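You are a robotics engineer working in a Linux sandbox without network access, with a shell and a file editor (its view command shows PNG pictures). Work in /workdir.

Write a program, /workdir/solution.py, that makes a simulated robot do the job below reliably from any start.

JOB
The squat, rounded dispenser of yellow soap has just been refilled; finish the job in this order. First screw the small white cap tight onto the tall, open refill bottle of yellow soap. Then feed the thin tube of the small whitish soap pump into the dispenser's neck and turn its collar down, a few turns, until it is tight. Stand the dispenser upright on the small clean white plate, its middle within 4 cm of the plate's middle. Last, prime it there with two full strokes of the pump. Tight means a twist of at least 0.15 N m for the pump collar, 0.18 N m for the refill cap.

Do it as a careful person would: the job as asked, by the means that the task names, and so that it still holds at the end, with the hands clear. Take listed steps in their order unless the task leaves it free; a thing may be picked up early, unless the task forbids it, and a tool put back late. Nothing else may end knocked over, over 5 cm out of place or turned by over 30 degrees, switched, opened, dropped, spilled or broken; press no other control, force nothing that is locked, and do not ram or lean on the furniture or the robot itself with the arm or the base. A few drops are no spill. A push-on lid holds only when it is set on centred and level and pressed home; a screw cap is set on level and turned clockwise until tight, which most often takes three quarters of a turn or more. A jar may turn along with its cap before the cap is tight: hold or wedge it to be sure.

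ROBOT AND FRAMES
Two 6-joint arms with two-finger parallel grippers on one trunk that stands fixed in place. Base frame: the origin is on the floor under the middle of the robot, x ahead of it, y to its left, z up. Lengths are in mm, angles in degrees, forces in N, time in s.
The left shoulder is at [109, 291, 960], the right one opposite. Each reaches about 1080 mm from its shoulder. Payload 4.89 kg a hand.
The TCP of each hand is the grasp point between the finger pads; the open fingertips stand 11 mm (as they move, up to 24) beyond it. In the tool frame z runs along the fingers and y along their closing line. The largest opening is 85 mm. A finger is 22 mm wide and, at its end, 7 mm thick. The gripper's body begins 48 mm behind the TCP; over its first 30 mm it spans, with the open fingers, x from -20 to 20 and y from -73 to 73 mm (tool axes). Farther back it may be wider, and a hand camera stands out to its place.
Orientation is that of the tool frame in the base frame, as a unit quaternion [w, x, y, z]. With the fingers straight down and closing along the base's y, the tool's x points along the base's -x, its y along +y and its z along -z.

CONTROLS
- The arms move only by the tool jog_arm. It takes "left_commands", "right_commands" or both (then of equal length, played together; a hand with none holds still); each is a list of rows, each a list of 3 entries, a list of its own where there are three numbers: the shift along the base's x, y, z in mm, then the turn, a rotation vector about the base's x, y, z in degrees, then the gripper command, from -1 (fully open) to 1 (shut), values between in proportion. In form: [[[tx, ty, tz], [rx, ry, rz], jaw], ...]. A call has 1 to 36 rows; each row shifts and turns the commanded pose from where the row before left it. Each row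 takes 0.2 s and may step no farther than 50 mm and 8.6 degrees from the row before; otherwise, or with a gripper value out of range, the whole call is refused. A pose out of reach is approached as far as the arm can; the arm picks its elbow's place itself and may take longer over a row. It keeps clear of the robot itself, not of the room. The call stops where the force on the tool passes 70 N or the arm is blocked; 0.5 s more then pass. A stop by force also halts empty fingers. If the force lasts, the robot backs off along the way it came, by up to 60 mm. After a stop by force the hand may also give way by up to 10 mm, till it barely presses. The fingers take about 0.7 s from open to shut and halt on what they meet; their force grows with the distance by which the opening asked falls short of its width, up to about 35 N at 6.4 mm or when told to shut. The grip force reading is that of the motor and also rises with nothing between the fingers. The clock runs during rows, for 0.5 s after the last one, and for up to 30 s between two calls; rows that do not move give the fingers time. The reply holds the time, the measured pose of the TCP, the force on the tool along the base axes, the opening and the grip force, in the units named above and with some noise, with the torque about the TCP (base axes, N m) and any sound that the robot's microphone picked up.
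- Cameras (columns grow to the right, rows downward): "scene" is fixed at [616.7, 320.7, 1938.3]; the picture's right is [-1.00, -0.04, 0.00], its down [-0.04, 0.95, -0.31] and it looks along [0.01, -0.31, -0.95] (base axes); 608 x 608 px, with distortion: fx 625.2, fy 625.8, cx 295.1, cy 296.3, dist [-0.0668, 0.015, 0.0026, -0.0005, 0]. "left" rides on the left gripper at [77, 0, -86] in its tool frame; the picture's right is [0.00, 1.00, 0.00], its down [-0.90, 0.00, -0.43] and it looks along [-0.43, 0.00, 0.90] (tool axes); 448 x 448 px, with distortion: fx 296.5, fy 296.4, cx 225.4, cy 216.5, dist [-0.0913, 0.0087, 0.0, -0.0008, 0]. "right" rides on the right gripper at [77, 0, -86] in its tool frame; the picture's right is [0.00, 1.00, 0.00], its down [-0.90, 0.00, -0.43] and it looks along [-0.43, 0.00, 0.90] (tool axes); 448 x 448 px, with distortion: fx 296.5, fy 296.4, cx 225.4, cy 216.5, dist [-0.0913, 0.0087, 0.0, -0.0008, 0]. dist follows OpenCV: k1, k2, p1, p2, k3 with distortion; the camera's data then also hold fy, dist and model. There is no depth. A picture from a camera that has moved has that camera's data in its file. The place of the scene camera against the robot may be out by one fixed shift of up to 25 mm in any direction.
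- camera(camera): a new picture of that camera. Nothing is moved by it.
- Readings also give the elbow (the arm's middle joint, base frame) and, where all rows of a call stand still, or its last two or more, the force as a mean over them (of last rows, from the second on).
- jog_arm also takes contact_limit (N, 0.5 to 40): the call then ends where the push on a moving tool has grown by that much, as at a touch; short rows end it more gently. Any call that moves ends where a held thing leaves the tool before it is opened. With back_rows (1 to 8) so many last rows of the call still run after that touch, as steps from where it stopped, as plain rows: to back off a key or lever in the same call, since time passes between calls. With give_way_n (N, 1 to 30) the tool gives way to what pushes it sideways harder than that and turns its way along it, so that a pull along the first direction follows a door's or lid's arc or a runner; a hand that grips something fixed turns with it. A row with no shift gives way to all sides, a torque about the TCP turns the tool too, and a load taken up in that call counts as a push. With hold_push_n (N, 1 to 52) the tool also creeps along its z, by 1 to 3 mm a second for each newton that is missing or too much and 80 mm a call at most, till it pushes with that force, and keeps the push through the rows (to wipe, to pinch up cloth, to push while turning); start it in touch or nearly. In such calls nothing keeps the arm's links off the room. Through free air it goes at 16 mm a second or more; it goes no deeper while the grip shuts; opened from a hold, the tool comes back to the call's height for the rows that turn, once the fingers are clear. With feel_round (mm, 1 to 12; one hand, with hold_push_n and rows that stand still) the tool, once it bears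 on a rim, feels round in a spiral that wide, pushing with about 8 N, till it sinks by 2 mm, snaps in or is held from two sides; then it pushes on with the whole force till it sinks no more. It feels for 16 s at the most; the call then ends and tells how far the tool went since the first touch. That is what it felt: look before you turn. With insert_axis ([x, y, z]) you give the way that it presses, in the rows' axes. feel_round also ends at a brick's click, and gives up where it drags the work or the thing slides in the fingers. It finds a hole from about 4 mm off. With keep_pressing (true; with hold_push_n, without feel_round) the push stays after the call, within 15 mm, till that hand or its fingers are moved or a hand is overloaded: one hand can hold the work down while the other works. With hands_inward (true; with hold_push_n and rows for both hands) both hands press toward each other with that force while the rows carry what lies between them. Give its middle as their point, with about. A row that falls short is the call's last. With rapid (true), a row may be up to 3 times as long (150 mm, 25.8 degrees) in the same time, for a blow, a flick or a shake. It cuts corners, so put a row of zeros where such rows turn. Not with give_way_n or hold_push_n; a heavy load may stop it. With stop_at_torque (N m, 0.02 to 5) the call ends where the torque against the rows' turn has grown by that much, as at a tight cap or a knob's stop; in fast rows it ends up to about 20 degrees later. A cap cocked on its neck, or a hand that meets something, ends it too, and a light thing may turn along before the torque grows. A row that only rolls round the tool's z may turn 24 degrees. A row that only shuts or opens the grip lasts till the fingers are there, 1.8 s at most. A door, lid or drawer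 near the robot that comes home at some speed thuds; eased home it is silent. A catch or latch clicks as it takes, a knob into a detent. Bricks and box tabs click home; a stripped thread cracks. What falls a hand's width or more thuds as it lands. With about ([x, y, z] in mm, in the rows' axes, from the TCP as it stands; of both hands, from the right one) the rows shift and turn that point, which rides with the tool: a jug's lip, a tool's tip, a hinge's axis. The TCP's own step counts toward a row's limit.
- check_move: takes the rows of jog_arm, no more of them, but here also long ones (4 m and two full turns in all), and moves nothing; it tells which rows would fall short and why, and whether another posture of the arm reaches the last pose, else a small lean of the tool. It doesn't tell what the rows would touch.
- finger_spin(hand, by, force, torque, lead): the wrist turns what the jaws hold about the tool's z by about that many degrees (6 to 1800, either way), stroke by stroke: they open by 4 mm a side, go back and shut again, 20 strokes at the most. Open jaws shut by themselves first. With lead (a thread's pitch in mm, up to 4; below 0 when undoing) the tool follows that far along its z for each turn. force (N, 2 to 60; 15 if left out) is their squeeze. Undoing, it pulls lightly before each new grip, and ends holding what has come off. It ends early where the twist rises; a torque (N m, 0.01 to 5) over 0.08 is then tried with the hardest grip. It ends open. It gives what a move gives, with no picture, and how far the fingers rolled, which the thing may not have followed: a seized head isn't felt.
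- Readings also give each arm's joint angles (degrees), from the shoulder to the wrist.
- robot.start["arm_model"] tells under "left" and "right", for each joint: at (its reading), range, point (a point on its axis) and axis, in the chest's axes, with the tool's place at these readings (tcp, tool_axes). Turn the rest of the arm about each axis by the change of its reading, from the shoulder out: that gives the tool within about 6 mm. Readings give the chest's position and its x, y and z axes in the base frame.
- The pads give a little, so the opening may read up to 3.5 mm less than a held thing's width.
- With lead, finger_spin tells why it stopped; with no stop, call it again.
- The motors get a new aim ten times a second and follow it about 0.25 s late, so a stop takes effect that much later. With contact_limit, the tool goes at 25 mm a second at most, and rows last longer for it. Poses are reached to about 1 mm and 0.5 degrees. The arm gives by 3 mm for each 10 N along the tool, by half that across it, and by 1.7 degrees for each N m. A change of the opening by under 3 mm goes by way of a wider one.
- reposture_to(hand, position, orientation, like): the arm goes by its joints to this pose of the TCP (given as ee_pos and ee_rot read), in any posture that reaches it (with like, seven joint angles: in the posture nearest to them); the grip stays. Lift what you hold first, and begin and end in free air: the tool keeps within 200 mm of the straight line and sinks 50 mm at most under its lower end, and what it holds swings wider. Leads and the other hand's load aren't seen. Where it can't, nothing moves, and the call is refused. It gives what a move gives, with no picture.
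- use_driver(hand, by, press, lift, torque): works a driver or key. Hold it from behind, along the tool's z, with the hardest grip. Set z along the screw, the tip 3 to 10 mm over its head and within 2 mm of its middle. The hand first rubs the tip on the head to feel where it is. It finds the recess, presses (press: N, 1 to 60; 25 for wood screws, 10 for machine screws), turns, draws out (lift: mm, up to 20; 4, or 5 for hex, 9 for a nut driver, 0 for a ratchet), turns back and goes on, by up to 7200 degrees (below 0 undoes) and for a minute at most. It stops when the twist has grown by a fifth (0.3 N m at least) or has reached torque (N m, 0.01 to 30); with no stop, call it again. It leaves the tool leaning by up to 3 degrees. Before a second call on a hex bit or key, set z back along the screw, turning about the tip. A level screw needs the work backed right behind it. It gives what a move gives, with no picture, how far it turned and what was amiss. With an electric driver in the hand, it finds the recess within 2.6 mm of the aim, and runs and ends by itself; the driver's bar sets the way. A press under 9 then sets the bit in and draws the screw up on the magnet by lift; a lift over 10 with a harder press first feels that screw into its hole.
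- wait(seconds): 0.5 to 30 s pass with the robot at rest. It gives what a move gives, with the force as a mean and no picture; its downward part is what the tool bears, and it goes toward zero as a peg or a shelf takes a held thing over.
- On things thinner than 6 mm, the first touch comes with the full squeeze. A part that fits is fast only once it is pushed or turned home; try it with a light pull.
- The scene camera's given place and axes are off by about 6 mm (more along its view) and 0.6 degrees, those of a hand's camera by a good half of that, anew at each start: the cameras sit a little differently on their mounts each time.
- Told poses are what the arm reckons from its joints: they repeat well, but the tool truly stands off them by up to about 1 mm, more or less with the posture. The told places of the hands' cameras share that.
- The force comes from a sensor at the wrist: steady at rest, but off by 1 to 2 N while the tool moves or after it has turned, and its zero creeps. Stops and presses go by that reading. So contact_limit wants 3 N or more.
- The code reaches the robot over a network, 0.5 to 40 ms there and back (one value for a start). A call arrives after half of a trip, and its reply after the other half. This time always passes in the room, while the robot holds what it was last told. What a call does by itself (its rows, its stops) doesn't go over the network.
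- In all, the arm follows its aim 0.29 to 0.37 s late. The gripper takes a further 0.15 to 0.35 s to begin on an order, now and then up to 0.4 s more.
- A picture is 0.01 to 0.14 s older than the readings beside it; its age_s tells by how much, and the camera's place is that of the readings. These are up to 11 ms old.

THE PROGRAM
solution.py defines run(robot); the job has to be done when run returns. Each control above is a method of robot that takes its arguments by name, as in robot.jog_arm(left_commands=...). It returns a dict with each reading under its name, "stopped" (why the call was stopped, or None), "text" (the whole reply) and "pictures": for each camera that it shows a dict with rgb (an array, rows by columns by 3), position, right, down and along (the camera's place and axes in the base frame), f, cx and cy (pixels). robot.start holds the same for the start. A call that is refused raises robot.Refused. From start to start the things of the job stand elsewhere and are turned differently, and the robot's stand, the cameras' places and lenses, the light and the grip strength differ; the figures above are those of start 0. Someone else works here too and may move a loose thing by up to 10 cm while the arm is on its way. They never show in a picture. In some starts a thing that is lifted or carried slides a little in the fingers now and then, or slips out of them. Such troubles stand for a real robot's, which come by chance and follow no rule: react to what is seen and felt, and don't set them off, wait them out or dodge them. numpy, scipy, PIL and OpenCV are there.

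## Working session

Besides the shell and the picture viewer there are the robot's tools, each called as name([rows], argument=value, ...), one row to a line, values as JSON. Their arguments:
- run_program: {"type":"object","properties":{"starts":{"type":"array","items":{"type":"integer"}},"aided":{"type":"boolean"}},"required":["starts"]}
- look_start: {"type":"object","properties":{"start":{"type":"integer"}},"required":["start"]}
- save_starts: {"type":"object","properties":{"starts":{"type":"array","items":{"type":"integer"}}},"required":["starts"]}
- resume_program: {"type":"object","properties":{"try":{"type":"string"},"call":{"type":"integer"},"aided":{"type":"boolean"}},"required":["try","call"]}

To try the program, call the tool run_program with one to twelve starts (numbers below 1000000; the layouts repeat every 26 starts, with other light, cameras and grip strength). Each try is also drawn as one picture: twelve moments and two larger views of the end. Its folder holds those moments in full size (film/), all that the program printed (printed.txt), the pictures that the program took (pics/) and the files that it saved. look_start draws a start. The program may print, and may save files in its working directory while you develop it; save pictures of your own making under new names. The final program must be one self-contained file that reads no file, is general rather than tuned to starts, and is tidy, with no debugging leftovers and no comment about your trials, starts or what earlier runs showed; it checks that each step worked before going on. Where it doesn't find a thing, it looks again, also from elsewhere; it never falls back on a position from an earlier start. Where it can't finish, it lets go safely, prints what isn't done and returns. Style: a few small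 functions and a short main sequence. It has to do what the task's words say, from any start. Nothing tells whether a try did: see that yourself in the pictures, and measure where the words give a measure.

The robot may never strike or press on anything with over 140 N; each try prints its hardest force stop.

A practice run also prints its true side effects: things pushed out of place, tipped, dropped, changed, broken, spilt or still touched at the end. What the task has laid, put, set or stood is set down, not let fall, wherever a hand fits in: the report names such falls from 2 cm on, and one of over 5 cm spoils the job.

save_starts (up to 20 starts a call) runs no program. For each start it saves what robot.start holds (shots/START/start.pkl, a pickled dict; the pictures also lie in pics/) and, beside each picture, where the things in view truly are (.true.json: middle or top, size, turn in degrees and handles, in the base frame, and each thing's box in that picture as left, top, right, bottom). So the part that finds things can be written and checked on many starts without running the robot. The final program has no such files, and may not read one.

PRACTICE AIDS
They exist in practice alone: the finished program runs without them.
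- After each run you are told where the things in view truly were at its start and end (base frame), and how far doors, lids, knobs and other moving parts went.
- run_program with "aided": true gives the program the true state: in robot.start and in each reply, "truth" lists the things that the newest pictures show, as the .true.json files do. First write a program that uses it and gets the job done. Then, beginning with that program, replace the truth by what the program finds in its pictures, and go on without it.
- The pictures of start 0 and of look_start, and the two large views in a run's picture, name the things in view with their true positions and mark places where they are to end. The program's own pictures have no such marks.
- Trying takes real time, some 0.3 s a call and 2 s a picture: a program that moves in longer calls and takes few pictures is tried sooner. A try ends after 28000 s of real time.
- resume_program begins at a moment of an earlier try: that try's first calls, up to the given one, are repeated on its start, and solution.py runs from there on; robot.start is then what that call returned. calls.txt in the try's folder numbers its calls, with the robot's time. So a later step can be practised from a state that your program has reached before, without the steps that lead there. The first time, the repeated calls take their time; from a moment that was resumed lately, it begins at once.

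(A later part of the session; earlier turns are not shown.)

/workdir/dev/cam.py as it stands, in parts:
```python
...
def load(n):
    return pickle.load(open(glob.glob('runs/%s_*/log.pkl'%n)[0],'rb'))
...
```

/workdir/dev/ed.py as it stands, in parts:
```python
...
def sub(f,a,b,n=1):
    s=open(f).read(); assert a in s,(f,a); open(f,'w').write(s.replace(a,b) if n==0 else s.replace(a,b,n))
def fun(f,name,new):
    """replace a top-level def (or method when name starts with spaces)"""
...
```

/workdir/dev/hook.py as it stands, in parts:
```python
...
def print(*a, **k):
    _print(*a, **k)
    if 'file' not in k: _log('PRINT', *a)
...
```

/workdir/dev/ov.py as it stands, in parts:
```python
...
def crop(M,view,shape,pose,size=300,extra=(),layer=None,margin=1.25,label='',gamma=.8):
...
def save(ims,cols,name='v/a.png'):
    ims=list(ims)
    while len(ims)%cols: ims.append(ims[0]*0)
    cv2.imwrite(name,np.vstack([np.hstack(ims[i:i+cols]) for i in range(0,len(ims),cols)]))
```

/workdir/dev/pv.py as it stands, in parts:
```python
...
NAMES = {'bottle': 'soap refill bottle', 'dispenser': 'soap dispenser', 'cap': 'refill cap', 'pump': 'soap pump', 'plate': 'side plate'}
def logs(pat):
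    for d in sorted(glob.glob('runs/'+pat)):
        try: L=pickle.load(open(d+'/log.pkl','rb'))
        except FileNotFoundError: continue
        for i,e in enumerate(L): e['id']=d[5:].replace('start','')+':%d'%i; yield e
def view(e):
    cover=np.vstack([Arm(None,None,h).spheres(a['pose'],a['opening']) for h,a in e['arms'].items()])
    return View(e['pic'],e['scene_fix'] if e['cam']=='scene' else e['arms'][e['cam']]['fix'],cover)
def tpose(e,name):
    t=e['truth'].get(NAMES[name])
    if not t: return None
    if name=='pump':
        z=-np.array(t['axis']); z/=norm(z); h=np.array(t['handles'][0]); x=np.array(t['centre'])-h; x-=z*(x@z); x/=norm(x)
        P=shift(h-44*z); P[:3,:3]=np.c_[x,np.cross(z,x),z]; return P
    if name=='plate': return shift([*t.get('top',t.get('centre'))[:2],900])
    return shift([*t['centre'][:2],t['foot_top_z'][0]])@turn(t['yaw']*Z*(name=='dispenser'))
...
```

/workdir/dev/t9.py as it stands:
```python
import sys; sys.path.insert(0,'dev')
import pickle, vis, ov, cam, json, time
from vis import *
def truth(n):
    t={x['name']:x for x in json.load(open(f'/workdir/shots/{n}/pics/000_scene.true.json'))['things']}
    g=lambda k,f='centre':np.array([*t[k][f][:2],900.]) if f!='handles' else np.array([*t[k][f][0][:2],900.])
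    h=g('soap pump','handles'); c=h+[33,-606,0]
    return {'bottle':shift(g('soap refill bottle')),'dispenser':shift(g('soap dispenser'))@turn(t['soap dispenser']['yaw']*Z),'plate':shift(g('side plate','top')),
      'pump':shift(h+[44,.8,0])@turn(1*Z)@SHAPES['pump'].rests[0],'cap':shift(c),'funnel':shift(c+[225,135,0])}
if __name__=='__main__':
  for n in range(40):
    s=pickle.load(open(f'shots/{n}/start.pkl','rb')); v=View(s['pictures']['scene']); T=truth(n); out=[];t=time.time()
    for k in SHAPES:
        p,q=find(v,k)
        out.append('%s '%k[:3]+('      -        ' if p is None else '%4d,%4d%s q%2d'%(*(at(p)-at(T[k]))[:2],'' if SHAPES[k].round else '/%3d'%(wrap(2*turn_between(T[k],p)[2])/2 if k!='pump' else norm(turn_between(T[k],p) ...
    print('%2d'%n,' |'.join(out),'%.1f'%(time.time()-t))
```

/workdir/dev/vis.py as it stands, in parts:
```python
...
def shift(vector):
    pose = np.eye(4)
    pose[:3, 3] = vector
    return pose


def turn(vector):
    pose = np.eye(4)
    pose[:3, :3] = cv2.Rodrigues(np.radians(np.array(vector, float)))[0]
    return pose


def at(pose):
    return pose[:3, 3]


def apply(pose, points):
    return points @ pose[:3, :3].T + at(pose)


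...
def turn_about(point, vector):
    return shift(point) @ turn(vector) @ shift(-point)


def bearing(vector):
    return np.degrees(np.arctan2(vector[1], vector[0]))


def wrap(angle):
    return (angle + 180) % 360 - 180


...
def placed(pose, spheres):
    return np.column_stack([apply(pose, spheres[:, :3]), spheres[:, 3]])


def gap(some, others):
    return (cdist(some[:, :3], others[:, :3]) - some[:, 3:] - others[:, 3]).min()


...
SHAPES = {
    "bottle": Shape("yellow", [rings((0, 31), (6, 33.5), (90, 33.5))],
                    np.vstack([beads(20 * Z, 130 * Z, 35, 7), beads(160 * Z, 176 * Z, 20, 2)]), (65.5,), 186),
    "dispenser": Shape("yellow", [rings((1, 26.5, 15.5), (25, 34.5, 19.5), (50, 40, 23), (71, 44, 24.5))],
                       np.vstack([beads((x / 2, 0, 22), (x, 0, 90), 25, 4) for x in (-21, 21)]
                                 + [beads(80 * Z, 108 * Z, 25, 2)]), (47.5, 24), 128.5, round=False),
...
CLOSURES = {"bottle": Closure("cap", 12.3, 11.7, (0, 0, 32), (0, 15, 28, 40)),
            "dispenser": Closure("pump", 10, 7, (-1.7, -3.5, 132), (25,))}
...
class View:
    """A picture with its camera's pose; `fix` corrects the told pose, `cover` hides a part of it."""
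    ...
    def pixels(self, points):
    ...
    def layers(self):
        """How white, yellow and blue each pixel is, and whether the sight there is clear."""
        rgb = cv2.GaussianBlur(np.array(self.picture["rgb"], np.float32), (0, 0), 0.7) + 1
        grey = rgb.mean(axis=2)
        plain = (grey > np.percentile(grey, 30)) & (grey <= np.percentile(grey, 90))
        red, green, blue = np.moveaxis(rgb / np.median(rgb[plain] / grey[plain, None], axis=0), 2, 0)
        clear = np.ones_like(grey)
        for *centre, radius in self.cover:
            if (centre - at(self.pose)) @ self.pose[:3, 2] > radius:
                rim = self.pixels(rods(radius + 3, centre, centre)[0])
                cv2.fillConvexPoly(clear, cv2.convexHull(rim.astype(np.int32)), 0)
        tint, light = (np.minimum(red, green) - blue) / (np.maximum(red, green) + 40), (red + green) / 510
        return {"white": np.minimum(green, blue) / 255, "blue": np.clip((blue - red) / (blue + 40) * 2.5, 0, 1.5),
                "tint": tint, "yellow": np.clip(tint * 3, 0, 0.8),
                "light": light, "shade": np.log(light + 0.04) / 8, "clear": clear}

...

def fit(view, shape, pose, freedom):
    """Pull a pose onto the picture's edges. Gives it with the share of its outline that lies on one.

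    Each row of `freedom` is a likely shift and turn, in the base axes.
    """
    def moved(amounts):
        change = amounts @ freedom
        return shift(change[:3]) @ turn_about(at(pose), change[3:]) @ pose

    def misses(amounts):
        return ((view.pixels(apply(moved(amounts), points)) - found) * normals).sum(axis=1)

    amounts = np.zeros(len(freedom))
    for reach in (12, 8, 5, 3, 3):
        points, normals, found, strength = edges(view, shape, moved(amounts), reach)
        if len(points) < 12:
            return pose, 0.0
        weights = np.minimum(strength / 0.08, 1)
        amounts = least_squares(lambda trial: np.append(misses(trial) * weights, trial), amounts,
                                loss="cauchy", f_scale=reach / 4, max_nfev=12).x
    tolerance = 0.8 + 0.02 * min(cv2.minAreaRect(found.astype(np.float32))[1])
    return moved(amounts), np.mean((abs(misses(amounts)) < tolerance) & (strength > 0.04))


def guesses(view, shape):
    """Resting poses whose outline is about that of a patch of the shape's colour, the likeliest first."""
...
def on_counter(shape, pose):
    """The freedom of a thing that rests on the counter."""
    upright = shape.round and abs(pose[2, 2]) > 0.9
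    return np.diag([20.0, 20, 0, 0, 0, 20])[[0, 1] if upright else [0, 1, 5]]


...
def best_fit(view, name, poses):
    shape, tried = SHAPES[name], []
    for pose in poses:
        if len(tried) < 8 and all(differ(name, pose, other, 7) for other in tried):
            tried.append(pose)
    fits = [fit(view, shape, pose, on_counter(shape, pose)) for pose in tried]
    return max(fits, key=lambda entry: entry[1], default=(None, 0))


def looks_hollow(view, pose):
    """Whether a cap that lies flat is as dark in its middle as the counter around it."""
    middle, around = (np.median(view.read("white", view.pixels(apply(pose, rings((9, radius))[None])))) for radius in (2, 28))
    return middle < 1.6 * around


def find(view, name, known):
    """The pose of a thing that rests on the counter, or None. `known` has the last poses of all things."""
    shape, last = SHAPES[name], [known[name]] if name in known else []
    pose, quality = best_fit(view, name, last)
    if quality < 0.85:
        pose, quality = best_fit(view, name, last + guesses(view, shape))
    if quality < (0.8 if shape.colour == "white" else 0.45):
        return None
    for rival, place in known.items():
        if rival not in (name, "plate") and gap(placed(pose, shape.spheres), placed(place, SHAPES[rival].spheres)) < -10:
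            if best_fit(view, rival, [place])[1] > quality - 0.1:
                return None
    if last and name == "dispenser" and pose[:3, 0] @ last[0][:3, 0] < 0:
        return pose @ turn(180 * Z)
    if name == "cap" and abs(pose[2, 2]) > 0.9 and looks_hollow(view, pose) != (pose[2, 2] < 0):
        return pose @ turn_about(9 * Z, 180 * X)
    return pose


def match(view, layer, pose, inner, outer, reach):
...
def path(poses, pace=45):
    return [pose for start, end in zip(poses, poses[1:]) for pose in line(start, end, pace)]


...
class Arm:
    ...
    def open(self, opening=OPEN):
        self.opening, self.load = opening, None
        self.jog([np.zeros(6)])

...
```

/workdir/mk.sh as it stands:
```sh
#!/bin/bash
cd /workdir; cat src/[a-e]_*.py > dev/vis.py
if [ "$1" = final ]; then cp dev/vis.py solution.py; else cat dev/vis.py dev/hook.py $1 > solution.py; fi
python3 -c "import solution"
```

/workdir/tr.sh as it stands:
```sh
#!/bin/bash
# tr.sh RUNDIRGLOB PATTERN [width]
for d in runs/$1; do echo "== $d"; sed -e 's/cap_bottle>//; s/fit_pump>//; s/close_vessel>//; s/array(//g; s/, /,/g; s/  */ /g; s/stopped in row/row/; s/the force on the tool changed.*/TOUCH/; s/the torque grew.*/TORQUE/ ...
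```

View /workdir/v/a.png

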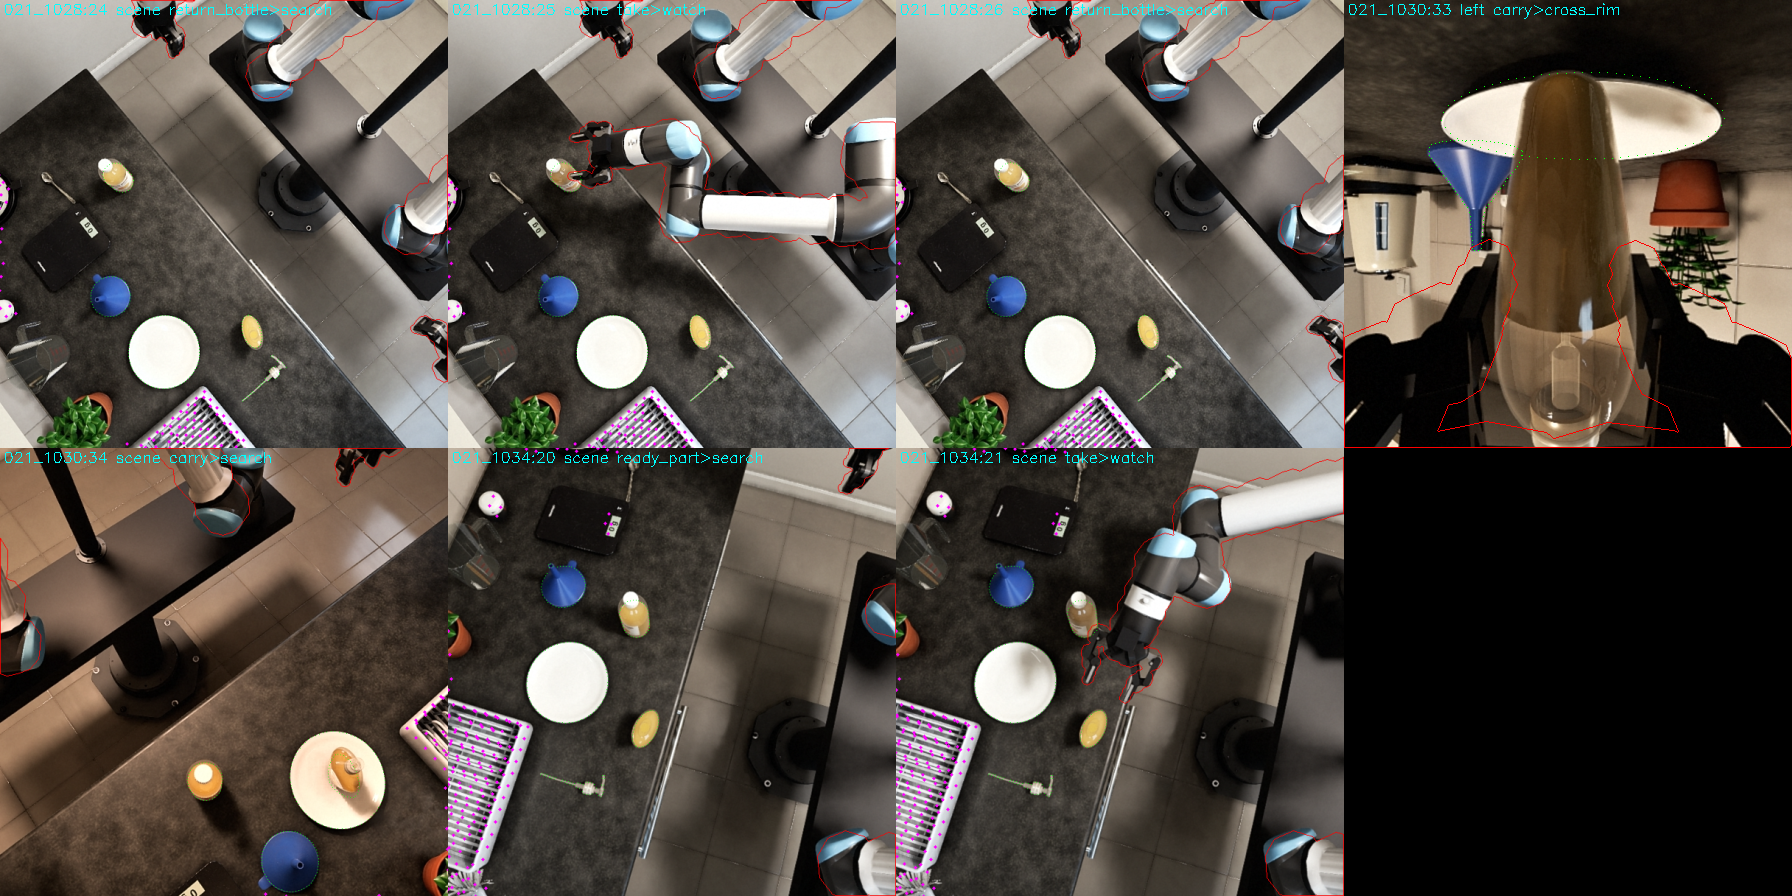

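```bash
cd /workdir && ./tr.sh '021_start1026' '.' 200 | grep -v -E 'find (bottle|disp|pump|plate|funnel)' | sed -n '73,84p'; python3 dev/pv.py '021_start1026' 'inspect' ':8'; ./tr.sh '021_*' 'in hand' 140 | tr '\n' ' ' | sed 's/== runs/\n/g; s/ in hand//g; s/),\[0.,0.,0.\]))//g'
```

```text
 75.8 r set_on>seat_part>move 6 [581.0,-224.8,1152.6] F [-0.4,0.3,-0.3] Mz -0.07 w 32.0 j7 2.0 cap err [ 28.7 2. -20. ] [-160.0,1] 
 77.8 r set_on>inspect_load>travel>move 7 [649.1,-223.5,1135.6] F [-0.1,0.3,0.3] Mz -0.03 w 32.0 j7 1.2 cap err [ 29.3 2.4 -19.6] [-160.0,1] 
 77.8 PIC 21 right set_on>inspect_load
 77.8 in hand ([12.7, 1.7,-8.6]),[0.,0.,0.]))
 79.9 r set_on>seat_part>move 7 [567.7,-226.0,1161.4] F [-0.3,0.0,0.1] Mz -0.01 w 32.0 j7 1.5 cap err [ 41.3 3.7 -28.7] [-160.0,1] 
 82.7 r set_on>seat_part>move 11 [568.3,-226.0,1124.4] F [-0.2,-0.1,0.4] Mz 0.01 w 32.0 j7 2.0 cap err [ 41. 2.9 -28.7] [-160.0,1] 
 84.6 r set_on>seat_part>move 6 [568.1,-226.0,1160.8] F [-0.2,-0.2,-0.1] Mz -0.01 w 32.0 j7 2.0 cap err [ 40.8 2.9 -28.3] [-160.0,1] 
 86.6 r set_on>inspect_load>travel>move 7 [648.5,-224.1,1135.9] F [-0.7,-0.2,0.0] Mz -0.01 w 32.0 j7 1.2 cap err [ 42.5 3.9 -30. ] [-160.0,2] 
 86.6 PIC 22 right set_on>inspect_load
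 86.6 in hand ([-4.8,-0. , 5.2]),[0.,0.,0.]))
 88.5 r set_on>seat_part>move 6 [573.7,-224.9,1155.9] F [-0.1,-0.1,-0.2] Mz 0.03 w 32.0 j7 2.1 cap err [ 37.6 2.6 -25. ] [-160.0,2] 
 91.3 r set_on>seat_part>move 11 [573.0,-224.9,1119.2] F [-0.4,0.2,0.5] Mz -0.01 w 32.0 j7 2.1 cap err [ 37.9 2.6 -25.7] [-160.0,2] 

/021_start1025  65.3 ([1.2,0.8,3.7]  185.8 ([0.8,0.3,0. ]),[-0.7, 0.1,-0. ])) 
/021_start1026  66.1 None  67.3 None  68.8 ([ 26.7, 4.2,-17.7]  77.8 ([12.7, 1.7,-8.6]  86.6 ([-4.8,-0. , 5.2] 
/021_start1027  64.5 ([ 1.4, 0.7,-1.2]  186.4 ([ 1.7,-0.6, 0. ]),[0.6,0.4,0. ])) 
/021_start1028  97.9 None  99.3 None  101.1 None 
/021_start1029  66.0 ([ 2. , 0.5,-0.3]  231.8 ([-1. , 0.7, 0. ]),[ 0.5,-0.1, 0. ])) 
/021_start1030  64.9 ([-0.7, 1. , 0.3]  164.0 ([-1.1, 0.8, 0. ]),[0.6,0.4,0. ])) 
/021_start1031  64.0 ([ 0.6,-0.1,-1.3]  154.0 None  155.4 None  157.0 ([-0.4,-1.4, 0. ]),[-0.2,-0.4, 0. ])) 
/021_start1032  65.5 ([0.7,1. ,0.5]  190.2 ([-1.1, 0.3, 0. ]),[ 0.3,-0.2,-0. ])) 
/021_start1033  64.0 ([ 1.8, 0.8,-2.1]  161.1 ([-0.5, 0.6, 0. ]),[-0.1,-0.2, 0. ])) 
/021_start1034  64.2 ([ 0.9,-0. ,-0.4] 
/021_start1035  69.2 ([0.2,0.2,1.2]  179.5 ([-1.2,-0.4,-0. ]),[0.6,0.3,0. ])) 
/021_start1039  65.0 ([ 0.5, 1.3,-0.2]  183.4 None  185.0 None  186.4 None 
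```

View /workdir/v/a.png

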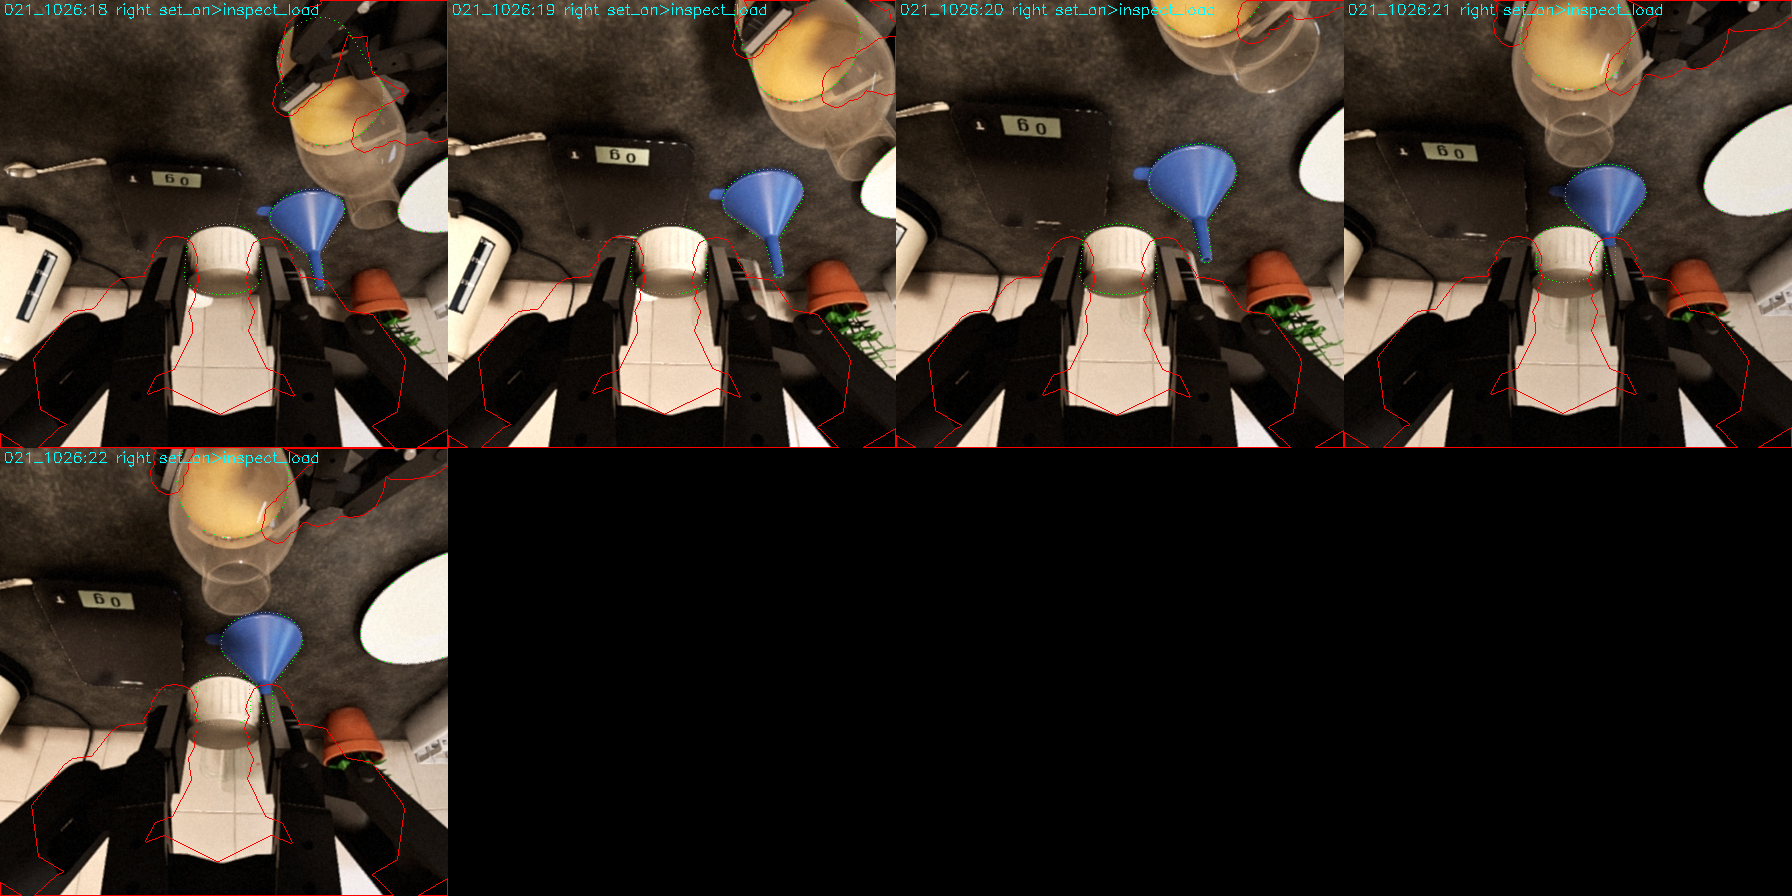

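```bash
cd /workdir && nproc && free -g | head -2 && cat dev/t29.py && cat dev/ov.py | head -40 && cat dev/ed.py
```

```text
2
               total        used        free      shared  buff/cache   available
Mem:               3           0           3           0           0           3
import sys; sys.path.insert(0,'dev')
from t9 import *
from multiprocessing import Pool
def go(n):
    s=pickle.load(open(f'shots/{n}/start.pkl','rb')); v=View(s['pictures']['scene']); T=truth(n); K={}; out=''
    for k in SHAPES:
        p=find(v,k,K)
        if p is None: out+=' %s none'%k; continue
        K[k]=p
        if norm(at(p-T[k])[:2])>45 or (k=='cap' and p[2,2]<.9): out+=' %s %s %s'%(k,at(p-T[k]).round(),p[2,2].round())
    return out and '%d%s'%(n,out)
print([r for r in Pool(2).map(go,range(40)) if r])
import numpy as np, cv2
def crop(M,view,shape,pose,size=300,extra=(),layer=None,margin=1.25,label='',gamma=.8):
    pts,_=M.outline(view,shape,pose); px=view.pixels(M.apply(pose,pts))
    allp=np.vstack([px]+[view.pixels(e) for e in extra])
    c=(allp.min(0)+allp.max(0))/2; half=np.ptp(allp,axis=0).max()/2*margin+4
    s=size/(2*half); A=np.array([[s,0,size/2-s*c[0]],[0,s,size/2-s*c[1]]])
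    src=(255*(np.array(view.picture['rgb'])[:,:,::-1]/255.)**gamma).astype(np.uint8) if layer is None else cv2.cvtColor((view.layers[layer]*300).clip(0,255).astype(np.uint8),cv2.COLOR_GRAY2BGR)
    im=cv2.warpAffine(src,A,(size,size),flags=cv2.INTER_CUBIC)
    for p in allp:
        q=A[:,:2]@p+A[:,2]; cv2.circle(im,(int(round(q[0])),int(round(q[1]))),0,(0,255,0),-1) if size<=300 else cv2.circle(im,(int(round(q[0])),int(round(q[1]))),1,(0,255,0),-1)
    cv2.putText(im,label,(3,14),0,.5,(255,255,0),1)
    return im
def save(ims,cols,name='v/a.png'):
    ims=list(ims)
    while len(ims)%cols: ims.append(ims[0]*0)
    cv2.imwrite(name,np.vstack([np.hstack(ims[i:i+cols]) for i in range(0,len(ims),cols)]))
A,B,C,D,E=['src/%s.py'%n for n in ('a_geom','b_vision','c_arm','d_plan','e_steps')]
def sub(f,a,b,n=1):
    s=open(f).read(); assert a in s,(f,a); open(f,'w').write(s.replace(a,b) if n==0 else s.replace(a,b,n))
def fun(f,name,new):
    """replace a top-level def (or method when name starts with spaces)"""
    import re
    s=open(f).read(); ind=name[:len(name)-len(name.lstrip())]; name=name.strip()
    m=re.search(r'^%sdef %s\(.*?\n(?=\n*(?:%s\S|\Z))'%(ind,name,' {0,%d}'%len(ind)),s,re.S|re.M); assert m,name
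    rest=s[m.end():]
    if not new.strip(): rest=rest.lstrip('\n')
    open(f,'w').write(s[:m.start()]+(new.strip('\n')+'\n' if new.strip() else '')+rest)
```

save_starts(starts=[2000,2001,2002,2003,2004,2005,2006,2007,2008,2009,2010,2011,2012,2013,2014,2015,2016,2017,2018,2019])

```text
shots/2000: start.pkl, pics/000_scene.true.json, pics/000_right.true.json, pics/000_left.true.json
shots/2001: start.pkl, pics/000_scene.true.json, pics/000_right.true.json, pics/000_left.true.json
shots/2002: start.pkl, pics/000_scene.true.json, pics/000_right.true.json, pics/000_left.true.json
shots/2003: start.pkl, pics/000_scene.true.json, pics/000_right.true.json, pics/000_left.true.json
shots/2004: start.pkl, pics/000_scene.true.json, pics/000_right.true.json, pics/000_left.true.json
shots/2005: start.pkl, pics/000_scene.true.json, pics/000_right.true.json, pics/000_left.true.json
shots/2006: start.pkl, pics/000_scene.true.json, pics/000_right.true.json, pics/000_left.true.json
shots/2007: start.pkl, pics/000_scene.true.json, pics/000_right.true.json, pics/000_left.true.json
shots/2008: start.pkl, pics/000_scene.true.json, pics/000_right.true.json, pics/000_left.true.json
shots/2009: start.pkl, pics/000_scene.true.json, pics/000_right.true.json, pics/000_left.true.json
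shots/2010: start.pkl, pics/000_scene.true.json, pics/000_right.true.json, pics/000_left.true.json
shots/2011: start.pkl, pics/000_scene.true.json, pics/000_right.true.json, pics/000_left.true.json
shots/2012: start.pkl, pics/000_scene.true.json, pics/000_right.true.json, pics/000_left.true.json
shots/2013: start.pkl, pics/000_scene.true.json, pics/000_right.true.json, pics/000_left.true.json
shots/2014: start.pkl, pics/000_scene.true.json, pics/000_right.true.json, pics/000_left.true.json
shots/2015: start.pkl, pics/000_scene.true.json, pics/000_right.true.json, pics/000_left.true.json
shots/2016: start.pkl, pics/000_scene.true.json, pics/000_right.true.json, pics/000_left.true.json
shots/2017: start.pkl, pics/000_scene.true.json, pics/000_right.true.json, pics/000_left.true.json
shots/2018: start.pkl, pics/000_scene.true.json, pics/000_right.true.json, pics/000_left.true.json
shots/2019: start.pkl, pics/000_scene.true.json, pics/000_right.true.json, pics/000_left.true.json
```

```bash
cd /workdir && cat dev/t9.py | head -30; cat > dev/b1.py <<'EOF'
# search benchmark: scene pictures taken with both arms back
import sys; sys.path.insert(0,'dev')
from pv import *
from multiprocessing import Pool
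cv2.setNumThreads(1)
def names(e):
    used=[CLOSURES[v].part for v in e['mounted']]; return [n for n in SHAPES if n not in used]
def go(d):
    out=[]; seen=set(); rng=np.random.default_rng(0); Q={}
    E=[e for e in logs(d[5:]) if e['cam']=='scene' and e['where'].endswith('search') and e['things']]
    for e in E:
        v=view(e); T={n:tpose(e,n) if n in NAMES else e['things'].get(n) for n in names(e)}
        T={n:(p if p is not None else e['things'].get(n)) for n,p in T.items()}; T={n:p for n,p in T.items() if p is not None}
        key=(len(T),tuple((at(T['dispenser'])//30)))
        if key in seen: continue
        seen.add(key)
        for n in T:
            tag=n+('+' if n in e['mounted'] else '')+('P' if n=='dispenser' and T[n][2,3]>903 else '')
            for mode in ('same','moved'):
                K=dict(T); a=rng.uniform(0,7)
                K[n]=shift((6 if mode=='same' else 90)*np.array([np.cos(a),np.sin(a),0]))@(e['things'].get(n,T[n]) if n in('pump','cap') else T[n]); 
                if n=='dispenser': K[n][2,3]=900
                p=find(v,n,K)
                err=99 if p is None else norm(at(p-T[n])[:2])
                if n=='dispenser' and p is not None: err=max(err,abs(wrap(2*(bearing(p[:3,0])-bearing(T[n][:3,0]))))/4)
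                q=0 if p is None else fit(v,SHAPES[n],p,on_counter(SHAPES[n],p))[1]
                out.append((e['id'],tag,mode,err,q))
    return out
if __name__=='__main__':
    R=sum(Pool(2).map(go,sorted(glob.glob('runs/'+sys.argv[1])),1),[])
    for tag in sorted({r[1] for r in R}):
        for mode in ('same','moved'):
            S=[r for r in R if r[1]==tag and r[2]==mode]; ok=[r for r in S if r[3]<6]
            print('%-12s %-5s n=%d err50/95 %s qmin/5/50 %s'%(tag,mode,len(S),np.percentile([r[3] for r in ok],(50,95)),np.percentile([100*r[4] for r in ok],(0,5,50)).round()),' '.join('%s=%d'%(r[0],r[3]) for r in S if r[3]>=6))
EOF
time python3 dev/b1.py '02[01]*'; sed -i 's/range(40))/[*range(40),*range(2000,2020)])/' dev/t29.py; time python3 dev/t29.py
```

```text
import sys; sys.path.insert(0,'dev')
import pickle, vis, ov, cam, json, time
from vis import *
def truth(n):
    t={x['name']:x for x in json.load(open(f'/workdir/shots/{n}/pics/000_scene.true.json'))['things']}
    g=lambda k,f='centre':np.array([*t[k][f][:2],900.]) if f!='handles' else np.array([*t[k][f][0][:2],900.])
    h=g('soap pump','handles'); c=h+[33,-606,0]
    return {'bottle':shift(g('soap refill bottle')),'dispenser':shift(g('soap dispenser'))@turn(t['soap dispenser']['yaw']*Z),'plate':shift(g('side plate','top')),
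      'pump':shift(h+[44,.8,0])@turn(1*Z)@SHAPES['pump'].rests[0],'cap':shift(c),'funnel':shift(c+[225,135,0])}
if __name__=='__main__':
  for n in range(40):
    s=pickle.load(open(f'shots/{n}/start.pkl','rb')); v=View(s['pictures']['scene']); T=truth(n); out=[];t=time.time()
    for k in SHAPES:
        p,q=find(v,k)
        out.append('%s '%k[:3]+('      -        ' if p is None else '%4d,%4d%s q%2d'%(*(at(p)-at(T[k]))[:2],'' if SHAPES[k].round else '/%3d'%(wrap(2*turn_between(T[k],p)[2])/2 if k!='pump' else norm(turn_between(T[k],p))),q*99)))
    print('%2d'%n,' |'.join(out),'%.1f'%(time.time()-t))
bottle       same  n=24 err50/95 [1.2 2.6] qmin/5/50 [ 77.  80. 100.] 020_20:11=8
bottle       moved n=24 err50/95 [1.2 2.6] qmin/5/50 [ 77.  80. 100.] 020_20:11=8
bottle+      same  n=78 err50/95 [1.4 2.5] qmin/5/50 [ 81.  86. 100.] 
bottle+      moved n=78 err50/95 [1.4 2.5] qmin/5/50 [ 82.  86. 100.] 
cap          same  n=24 err50/95 [1.4 2.1] qmin/5/50 [ 88.  94. 100.] 
cap          moved n=24 err50/95 [1.4 2.1] qmin/5/50 [ 88.  94. 100.] 
dispenser    same  n=58 err50/95 [1.3 2.3] qmin/5/50 [ 79.  87. 100.] 
dispenser    moved n=58 err50/95 [1.3 2.3] qmin/5/50 [ 79.  87. 100.] 
dispenser+   same  n=23 err50/95 [1.6 2.6] qmin/5/50 [79. 80. 91.] 
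dispenser+   moved n=23 err50/95 [1.5 2.4] qmin/5/50 [79. 80. 92.] 021_1030:27=496
dispenser+P  same  n=21 err50/95 [3.5 5.4] qmin/5/50 [73. 76. 92.] 021_1025:37=7 021_1030:34=266
dispenser+P  moved n=21 err50/95 [3.5 5.3] qmin/5/50 [73. 76. 90.] 021_1025:37=6 021_1030:34=266
funnel       same  n=102 err50/95 [0.  0.1] qmin/5/50 [93. 94. 95.] 
funnel       moved n=102 err50/95 [0.  0.1] qmin/5/50 [93. 94. 95.] 
plate        same  n=102 err50/95 [0.9 2. ] qmin/5/50 [100. 100. 100.] 
plate        moved n=102 err50/95 [0.9 2. ] qmin/5/50 [100. 100. 100.] 
pump         same  n=58 err50/95 [1.4 2.1] qmin/5/50 [ 99. 100. 100.] 
pump         moved n=58 err50/95 [1.4 2.1] qmin/5/50 [ 99. 100. 100.] 
['2 funnel [25. 41.  0.] 1.0', '9 dispenser none', '12 cap none', '38 cap [11. -7. 16.] 0.0', '2002 dispenser none', '2008 funnel [  9. 405.   0.] 1.0', '2014 cap none']
real	1m6.993s
user	2m7.709s
sys	0m0.838s

real	0m45.312s
user	1m26.305s
sys	0m0.503s
```

```bash
cd /workdir && cat > dev/t40.py <<'EOF'
import sys; sys.path.insert(0,'dev')
from pv import *
import t9
ims=[]
for e in logs('02[01]_start*[23]0'):
    if e['id'] in ('020_20:11','021_1030:27','021_1030:34'):
        v=view(e); n='bottle' if '_20' in e['id'] else 'dispenser'; T=tpose(e,n)
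        p,q=best_fit(v,n,[T]); 
        for l in (None,'yellow'): ims.append(ov.crop(vis,v,SHAPES[n],p,layer=l,label='%s q%.2f'%(e['id'],q),margin=1.8))
        if n=='dispenser':
            p,q=best_fit(v,n,guesses(v,SHAPES[n]))
            for l in (None,'yellow'): ims.append(ov.crop(vis,v,SHAPES[n],p,layer=l,label='best q%.2f'%q,margin=1.8))
for n,k in ((9,'dispenser'),(12,'cap'),(38,'cap'),(2002,'dispenser'),(2008,'funnel'),(2014,'cap')):
    s=pickle.load(open(f'shots/{n}/start.pkl','rb')); v=View(s['pictures']['scene']); ims.append(ov.crop(vis,v,SHAPES[k],t9.truth(n)[k],label=str(n),margin=3))
ov.save(ims,6)
EOF
python3 dev/t40.py
```

```text
(no output)
```

View /workdir/v/a.png

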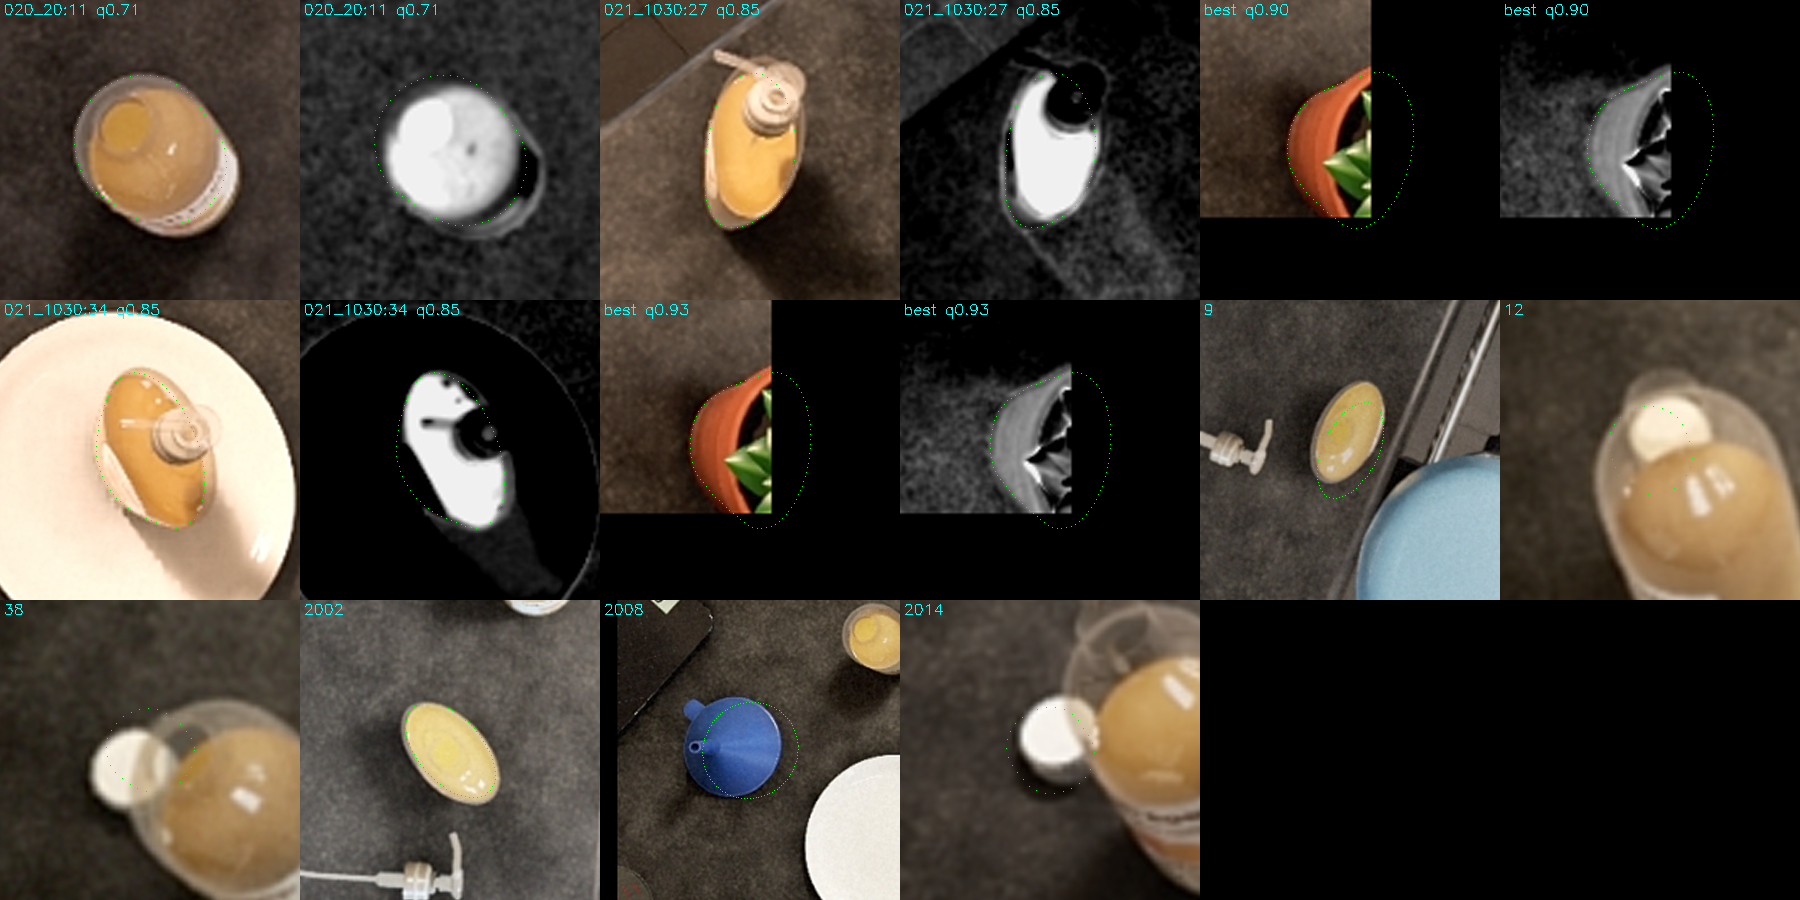

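```bash
cd /workdir && cat > dev/t41.py <<'EOF'
import sys; sys.path.insert(0,'dev')
from pv import *
R={}
for e in logs('02[01]*'):
    if not (e['where'].endswith('take') or e['id'].endswith(':11')): continue
    v=view(e)
    rgb = cv2.GaussianBlur(np.array(v.picture["rgb"], np.float32), (0, 0), 0.7) + 1
    grey = rgb.mean(axis=2); plain = (grey > np.percentile(grey, 30)) & (grey <= np.percentile(grey, 90))
    w=rgb / np.median(rgb[plain] / grey[plain, None], axis=0)
    for n in ('bottle','dispenser'):
        m=np.zeros(grey.shape,np.uint8); px=v.pixels(apply(e['things'][n],SHAPES[n].parts[0]))
        if px.min()<0 or px.max()>grey.shape[0]: continue
        cv2.fillConvexPoly(m,cv2.convexHull(px.astype(np.int32)),1); m=(m>0)&(v.layers['clear']>0)&(v.layers['yellow']>.3)
        if m.sum()<200: continue
        r,g,b=w[m].T; R.setdefault((n,e['cam']=='scene'),[]).append(np.percentile((g-b)/(r-b),(5,50,95))*100)
    if e['id']=='021_1030:11':
        r,g,b=np.moveaxis(w,2,0); m=(r>1.4*g)&(v.layers['yellow']>.24); print('pot',m.sum(),np.percentile(((g-b)/(r-b))[m],(5,50,95))*100)
for k,x in R.items(): print(k,len(x),np.min(x,0),np.median(x,0),np.max(x,0))
EOF
python3 dev/t41.py
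```

```text
pot 1153 [23.7 27.5 48.3]
('bottle', True) 24 [54.2 60.2 66.6] [64.3 71.6 81.8] [ 78.3 105.2 133.5]
('dispenser', True) 24 [54.6 66.3 72.7] [68.3 78.4 85.2] [ 96.1 130.8 169. ]
('bottle', False) 42 [31.4 58.5 62.1] [59.7 67.6 76.1] [73.2 80.2 89.4]
('dispenser', False) 64 [38.4 53.6 58. ] [55.7 62.7 73.6] [ 79.1  88.  104.4]
```

```bash
cd /workdir && cp -r src dev/src_021 && python3 - <<'EOF'
import sys; sys.path.insert(0,'dev')
from ed import *
sub(B,'''        tint, light = (np.minimum(red, green) - blue) / (np.maximum(red, green) + 40), (red + green) / 510
''','''        less, more = np.minimum(red, green), np.maximum(red, green)
        tint, light = (less - blue) / (more + 40), (red + green) / 510
''')
sub(B,'''"yellow": np.clip(tint * 3, 0, 0.8),''','''"yellow": np.clip(tint * 3, 0, 0.8) * (less - blue > 0.45 * (more - blue)),''')
sub(B,'def fit(view, shape, pose, freedom):','def fit(view, shape, pose, freedom, reaches=(4, 3, 3)):')
sub(B,'''    Each row of `freedom` is a likely shift and turn, in the base axes.
''','''    Each row of `freedom` is a likely shift and turn; `reaches` tells how many pixels far each round looks.
''')
sub(B,'for reach in (12, 8, 5, 3, 3):','for reach in reaches:')
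sub(B,'''    fits = [fit(view, shape, pose, on_counter(shape, pose)) for pose in tried]
    return max(fits, key=lambda entry: entry[1], default=(None, 0))
''','''    fits = [fit(view, shape, pose, on_counter(shape, pose), reaches)
            for pose in tried for reaches in ((4, 3, 3), (12, 8, 5, 3, 3))]
    return max(fits, key=lambda entry: entry[1], default=(None, 0))
''')
fun(B,'find','''
def find(view, name, known):
    """The pose of a thing that rests on the counter, or None. `known` has the last poses of all things."""
    shape, last = SHAPES[name], [known[name]] if name in known else []
    pose, quality = best_fit(view, name, last)
    if quality < 0.85:
        rivals = [placed(place, SHAPES[other].spheres) for other, place in known.items()
                  if other not in (name, "plate") and fit(view, SHAPES[other], place, np.eye(6)[:2])[1] > 0.7]
        free = [guess for guess in guesses(view, shape)
                if all(gap(placed(guess, shape.spheres), rival) > -15 for rival in rivals)]
        pose, quality = best_fit(view, name, last + free)
    if quality < (0.8 if shape.colour == "white" else 0.55):
        return None
    if last and name == "dispenser" and pose[:3, 0] @ last[0][:3, 0] < 0:
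        return pose @ turn(180 * Z)
    if name == "cap" and abs(pose[2, 2]) > 0.9 and looks_hollow(view, pose) != (pose[2, 2] < 0):
        return pose @ turn_about(9 * Z, 180 * X)
    return pose
''')
EOF
./mk.sh; time python3 dev/b1.py '02[01]*'; python3 dev/t29.py
```

```text
bottle       same  n=24 err50/95 [1.2 2.6] qmin/5/50 [ 77.  82. 100.] 020_20:11=8
bottle       moved n=24 err50/95 [1.2 2.6] qmin/5/50 [ 75.  82. 100.] 020_20:11=8
bottle+      same  n=78 err50/95 [1.4 2.5] qmin/5/50 [ 81.  85. 100.] 
bottle+      moved n=78 err50/95 [1.4 2.5] qmin/5/50 [ 81.  85. 100.] 
cap          same  n=24 err50/95 [1.4 2.1] qmin/5/50 [ 88.  94. 100.] 
cap          moved n=24 err50/95 [1.4 2.1] qmin/5/50 [ 88.  97. 100.] 
dispenser    same  n=58 err50/95 [1.2 2.4] qmin/5/50 [80. 86. 99.] 
dispenser    moved n=58 err50/95 [1.5 3. ] qmin/5/50 [80. 88. 99.] 
dispenser+   same  n=23 err50/95 [1.6 2.7] qmin/5/50 [78. 79. 91.] 
dispenser+   moved n=23 err50/95 [1.6 2.7] qmin/5/50 [78. 79. 91.] 
dispenser+P  same  n=21 err50/95 [3.3 5.3] qmin/5/50 [73. 75. 92.] 021_1025:37=8 021_1030:34=6
dispenser+P  moved n=21 err50/95 [3.6 5.6] qmin/5/50 [70. 75. 90.] 021_1025:37=8
funnel       same  n=102 err50/95 [0.  0.1] qmin/5/50 [93. 94. 95.] 
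funnel       moved n=102 err50/95 [0.  0.1] qmin/5/50 [94. 94. 95.] 
plate        same  n=102 err50/95 [0.9 2. ] qmin/5/50 [100. 100. 100.] 
plate        moved n=102 err50/95 [0.9 2. ] qmin/5/50 [100. 100. 100.] 
pump         same  n=58 err50/95 [1.4 2.1] qmin/5/50 [ 99. 100. 100.] 
pump         moved n=58 err50/95 [1.4 2.1] qmin/5/50 [ 99. 100. 100.] 
['2 funnel [25. 41.  0.] 1.0', '12 cap none', '38 cap [12. -7. 16.] 0.0', '2008 funnel [  9. 405.   0.] 1.0', '2014 cap none']
real	1m14.773s
user	2m27.717s
sys	0m0.346s
```

```bash
cd /workdir && cat > dev/t40.py <<'EOF'
import sys; sys.path.insert(0,'dev')
from pv import *
import t9
ims=[]
for n in (2008,2):
    s=pickle.load(open(f'shots/{n}/start.pkl','rb')); v=View(s['pictures']['scene']); k='funnel'
    for P in ([t9.truth(n)[k]],guesses(v,SHAPES[k])):
        p,q=best_fit(v,k,P)
        for l in (None,'blue'): ims.append(ov.crop(vis,v,SHAPES[k],p,layer=l,label='%d q%.2f'%(n,q),margin=2))
ov.save(ims,4)
EOF
python3 dev/t40.py
```

```text
(no output)
```

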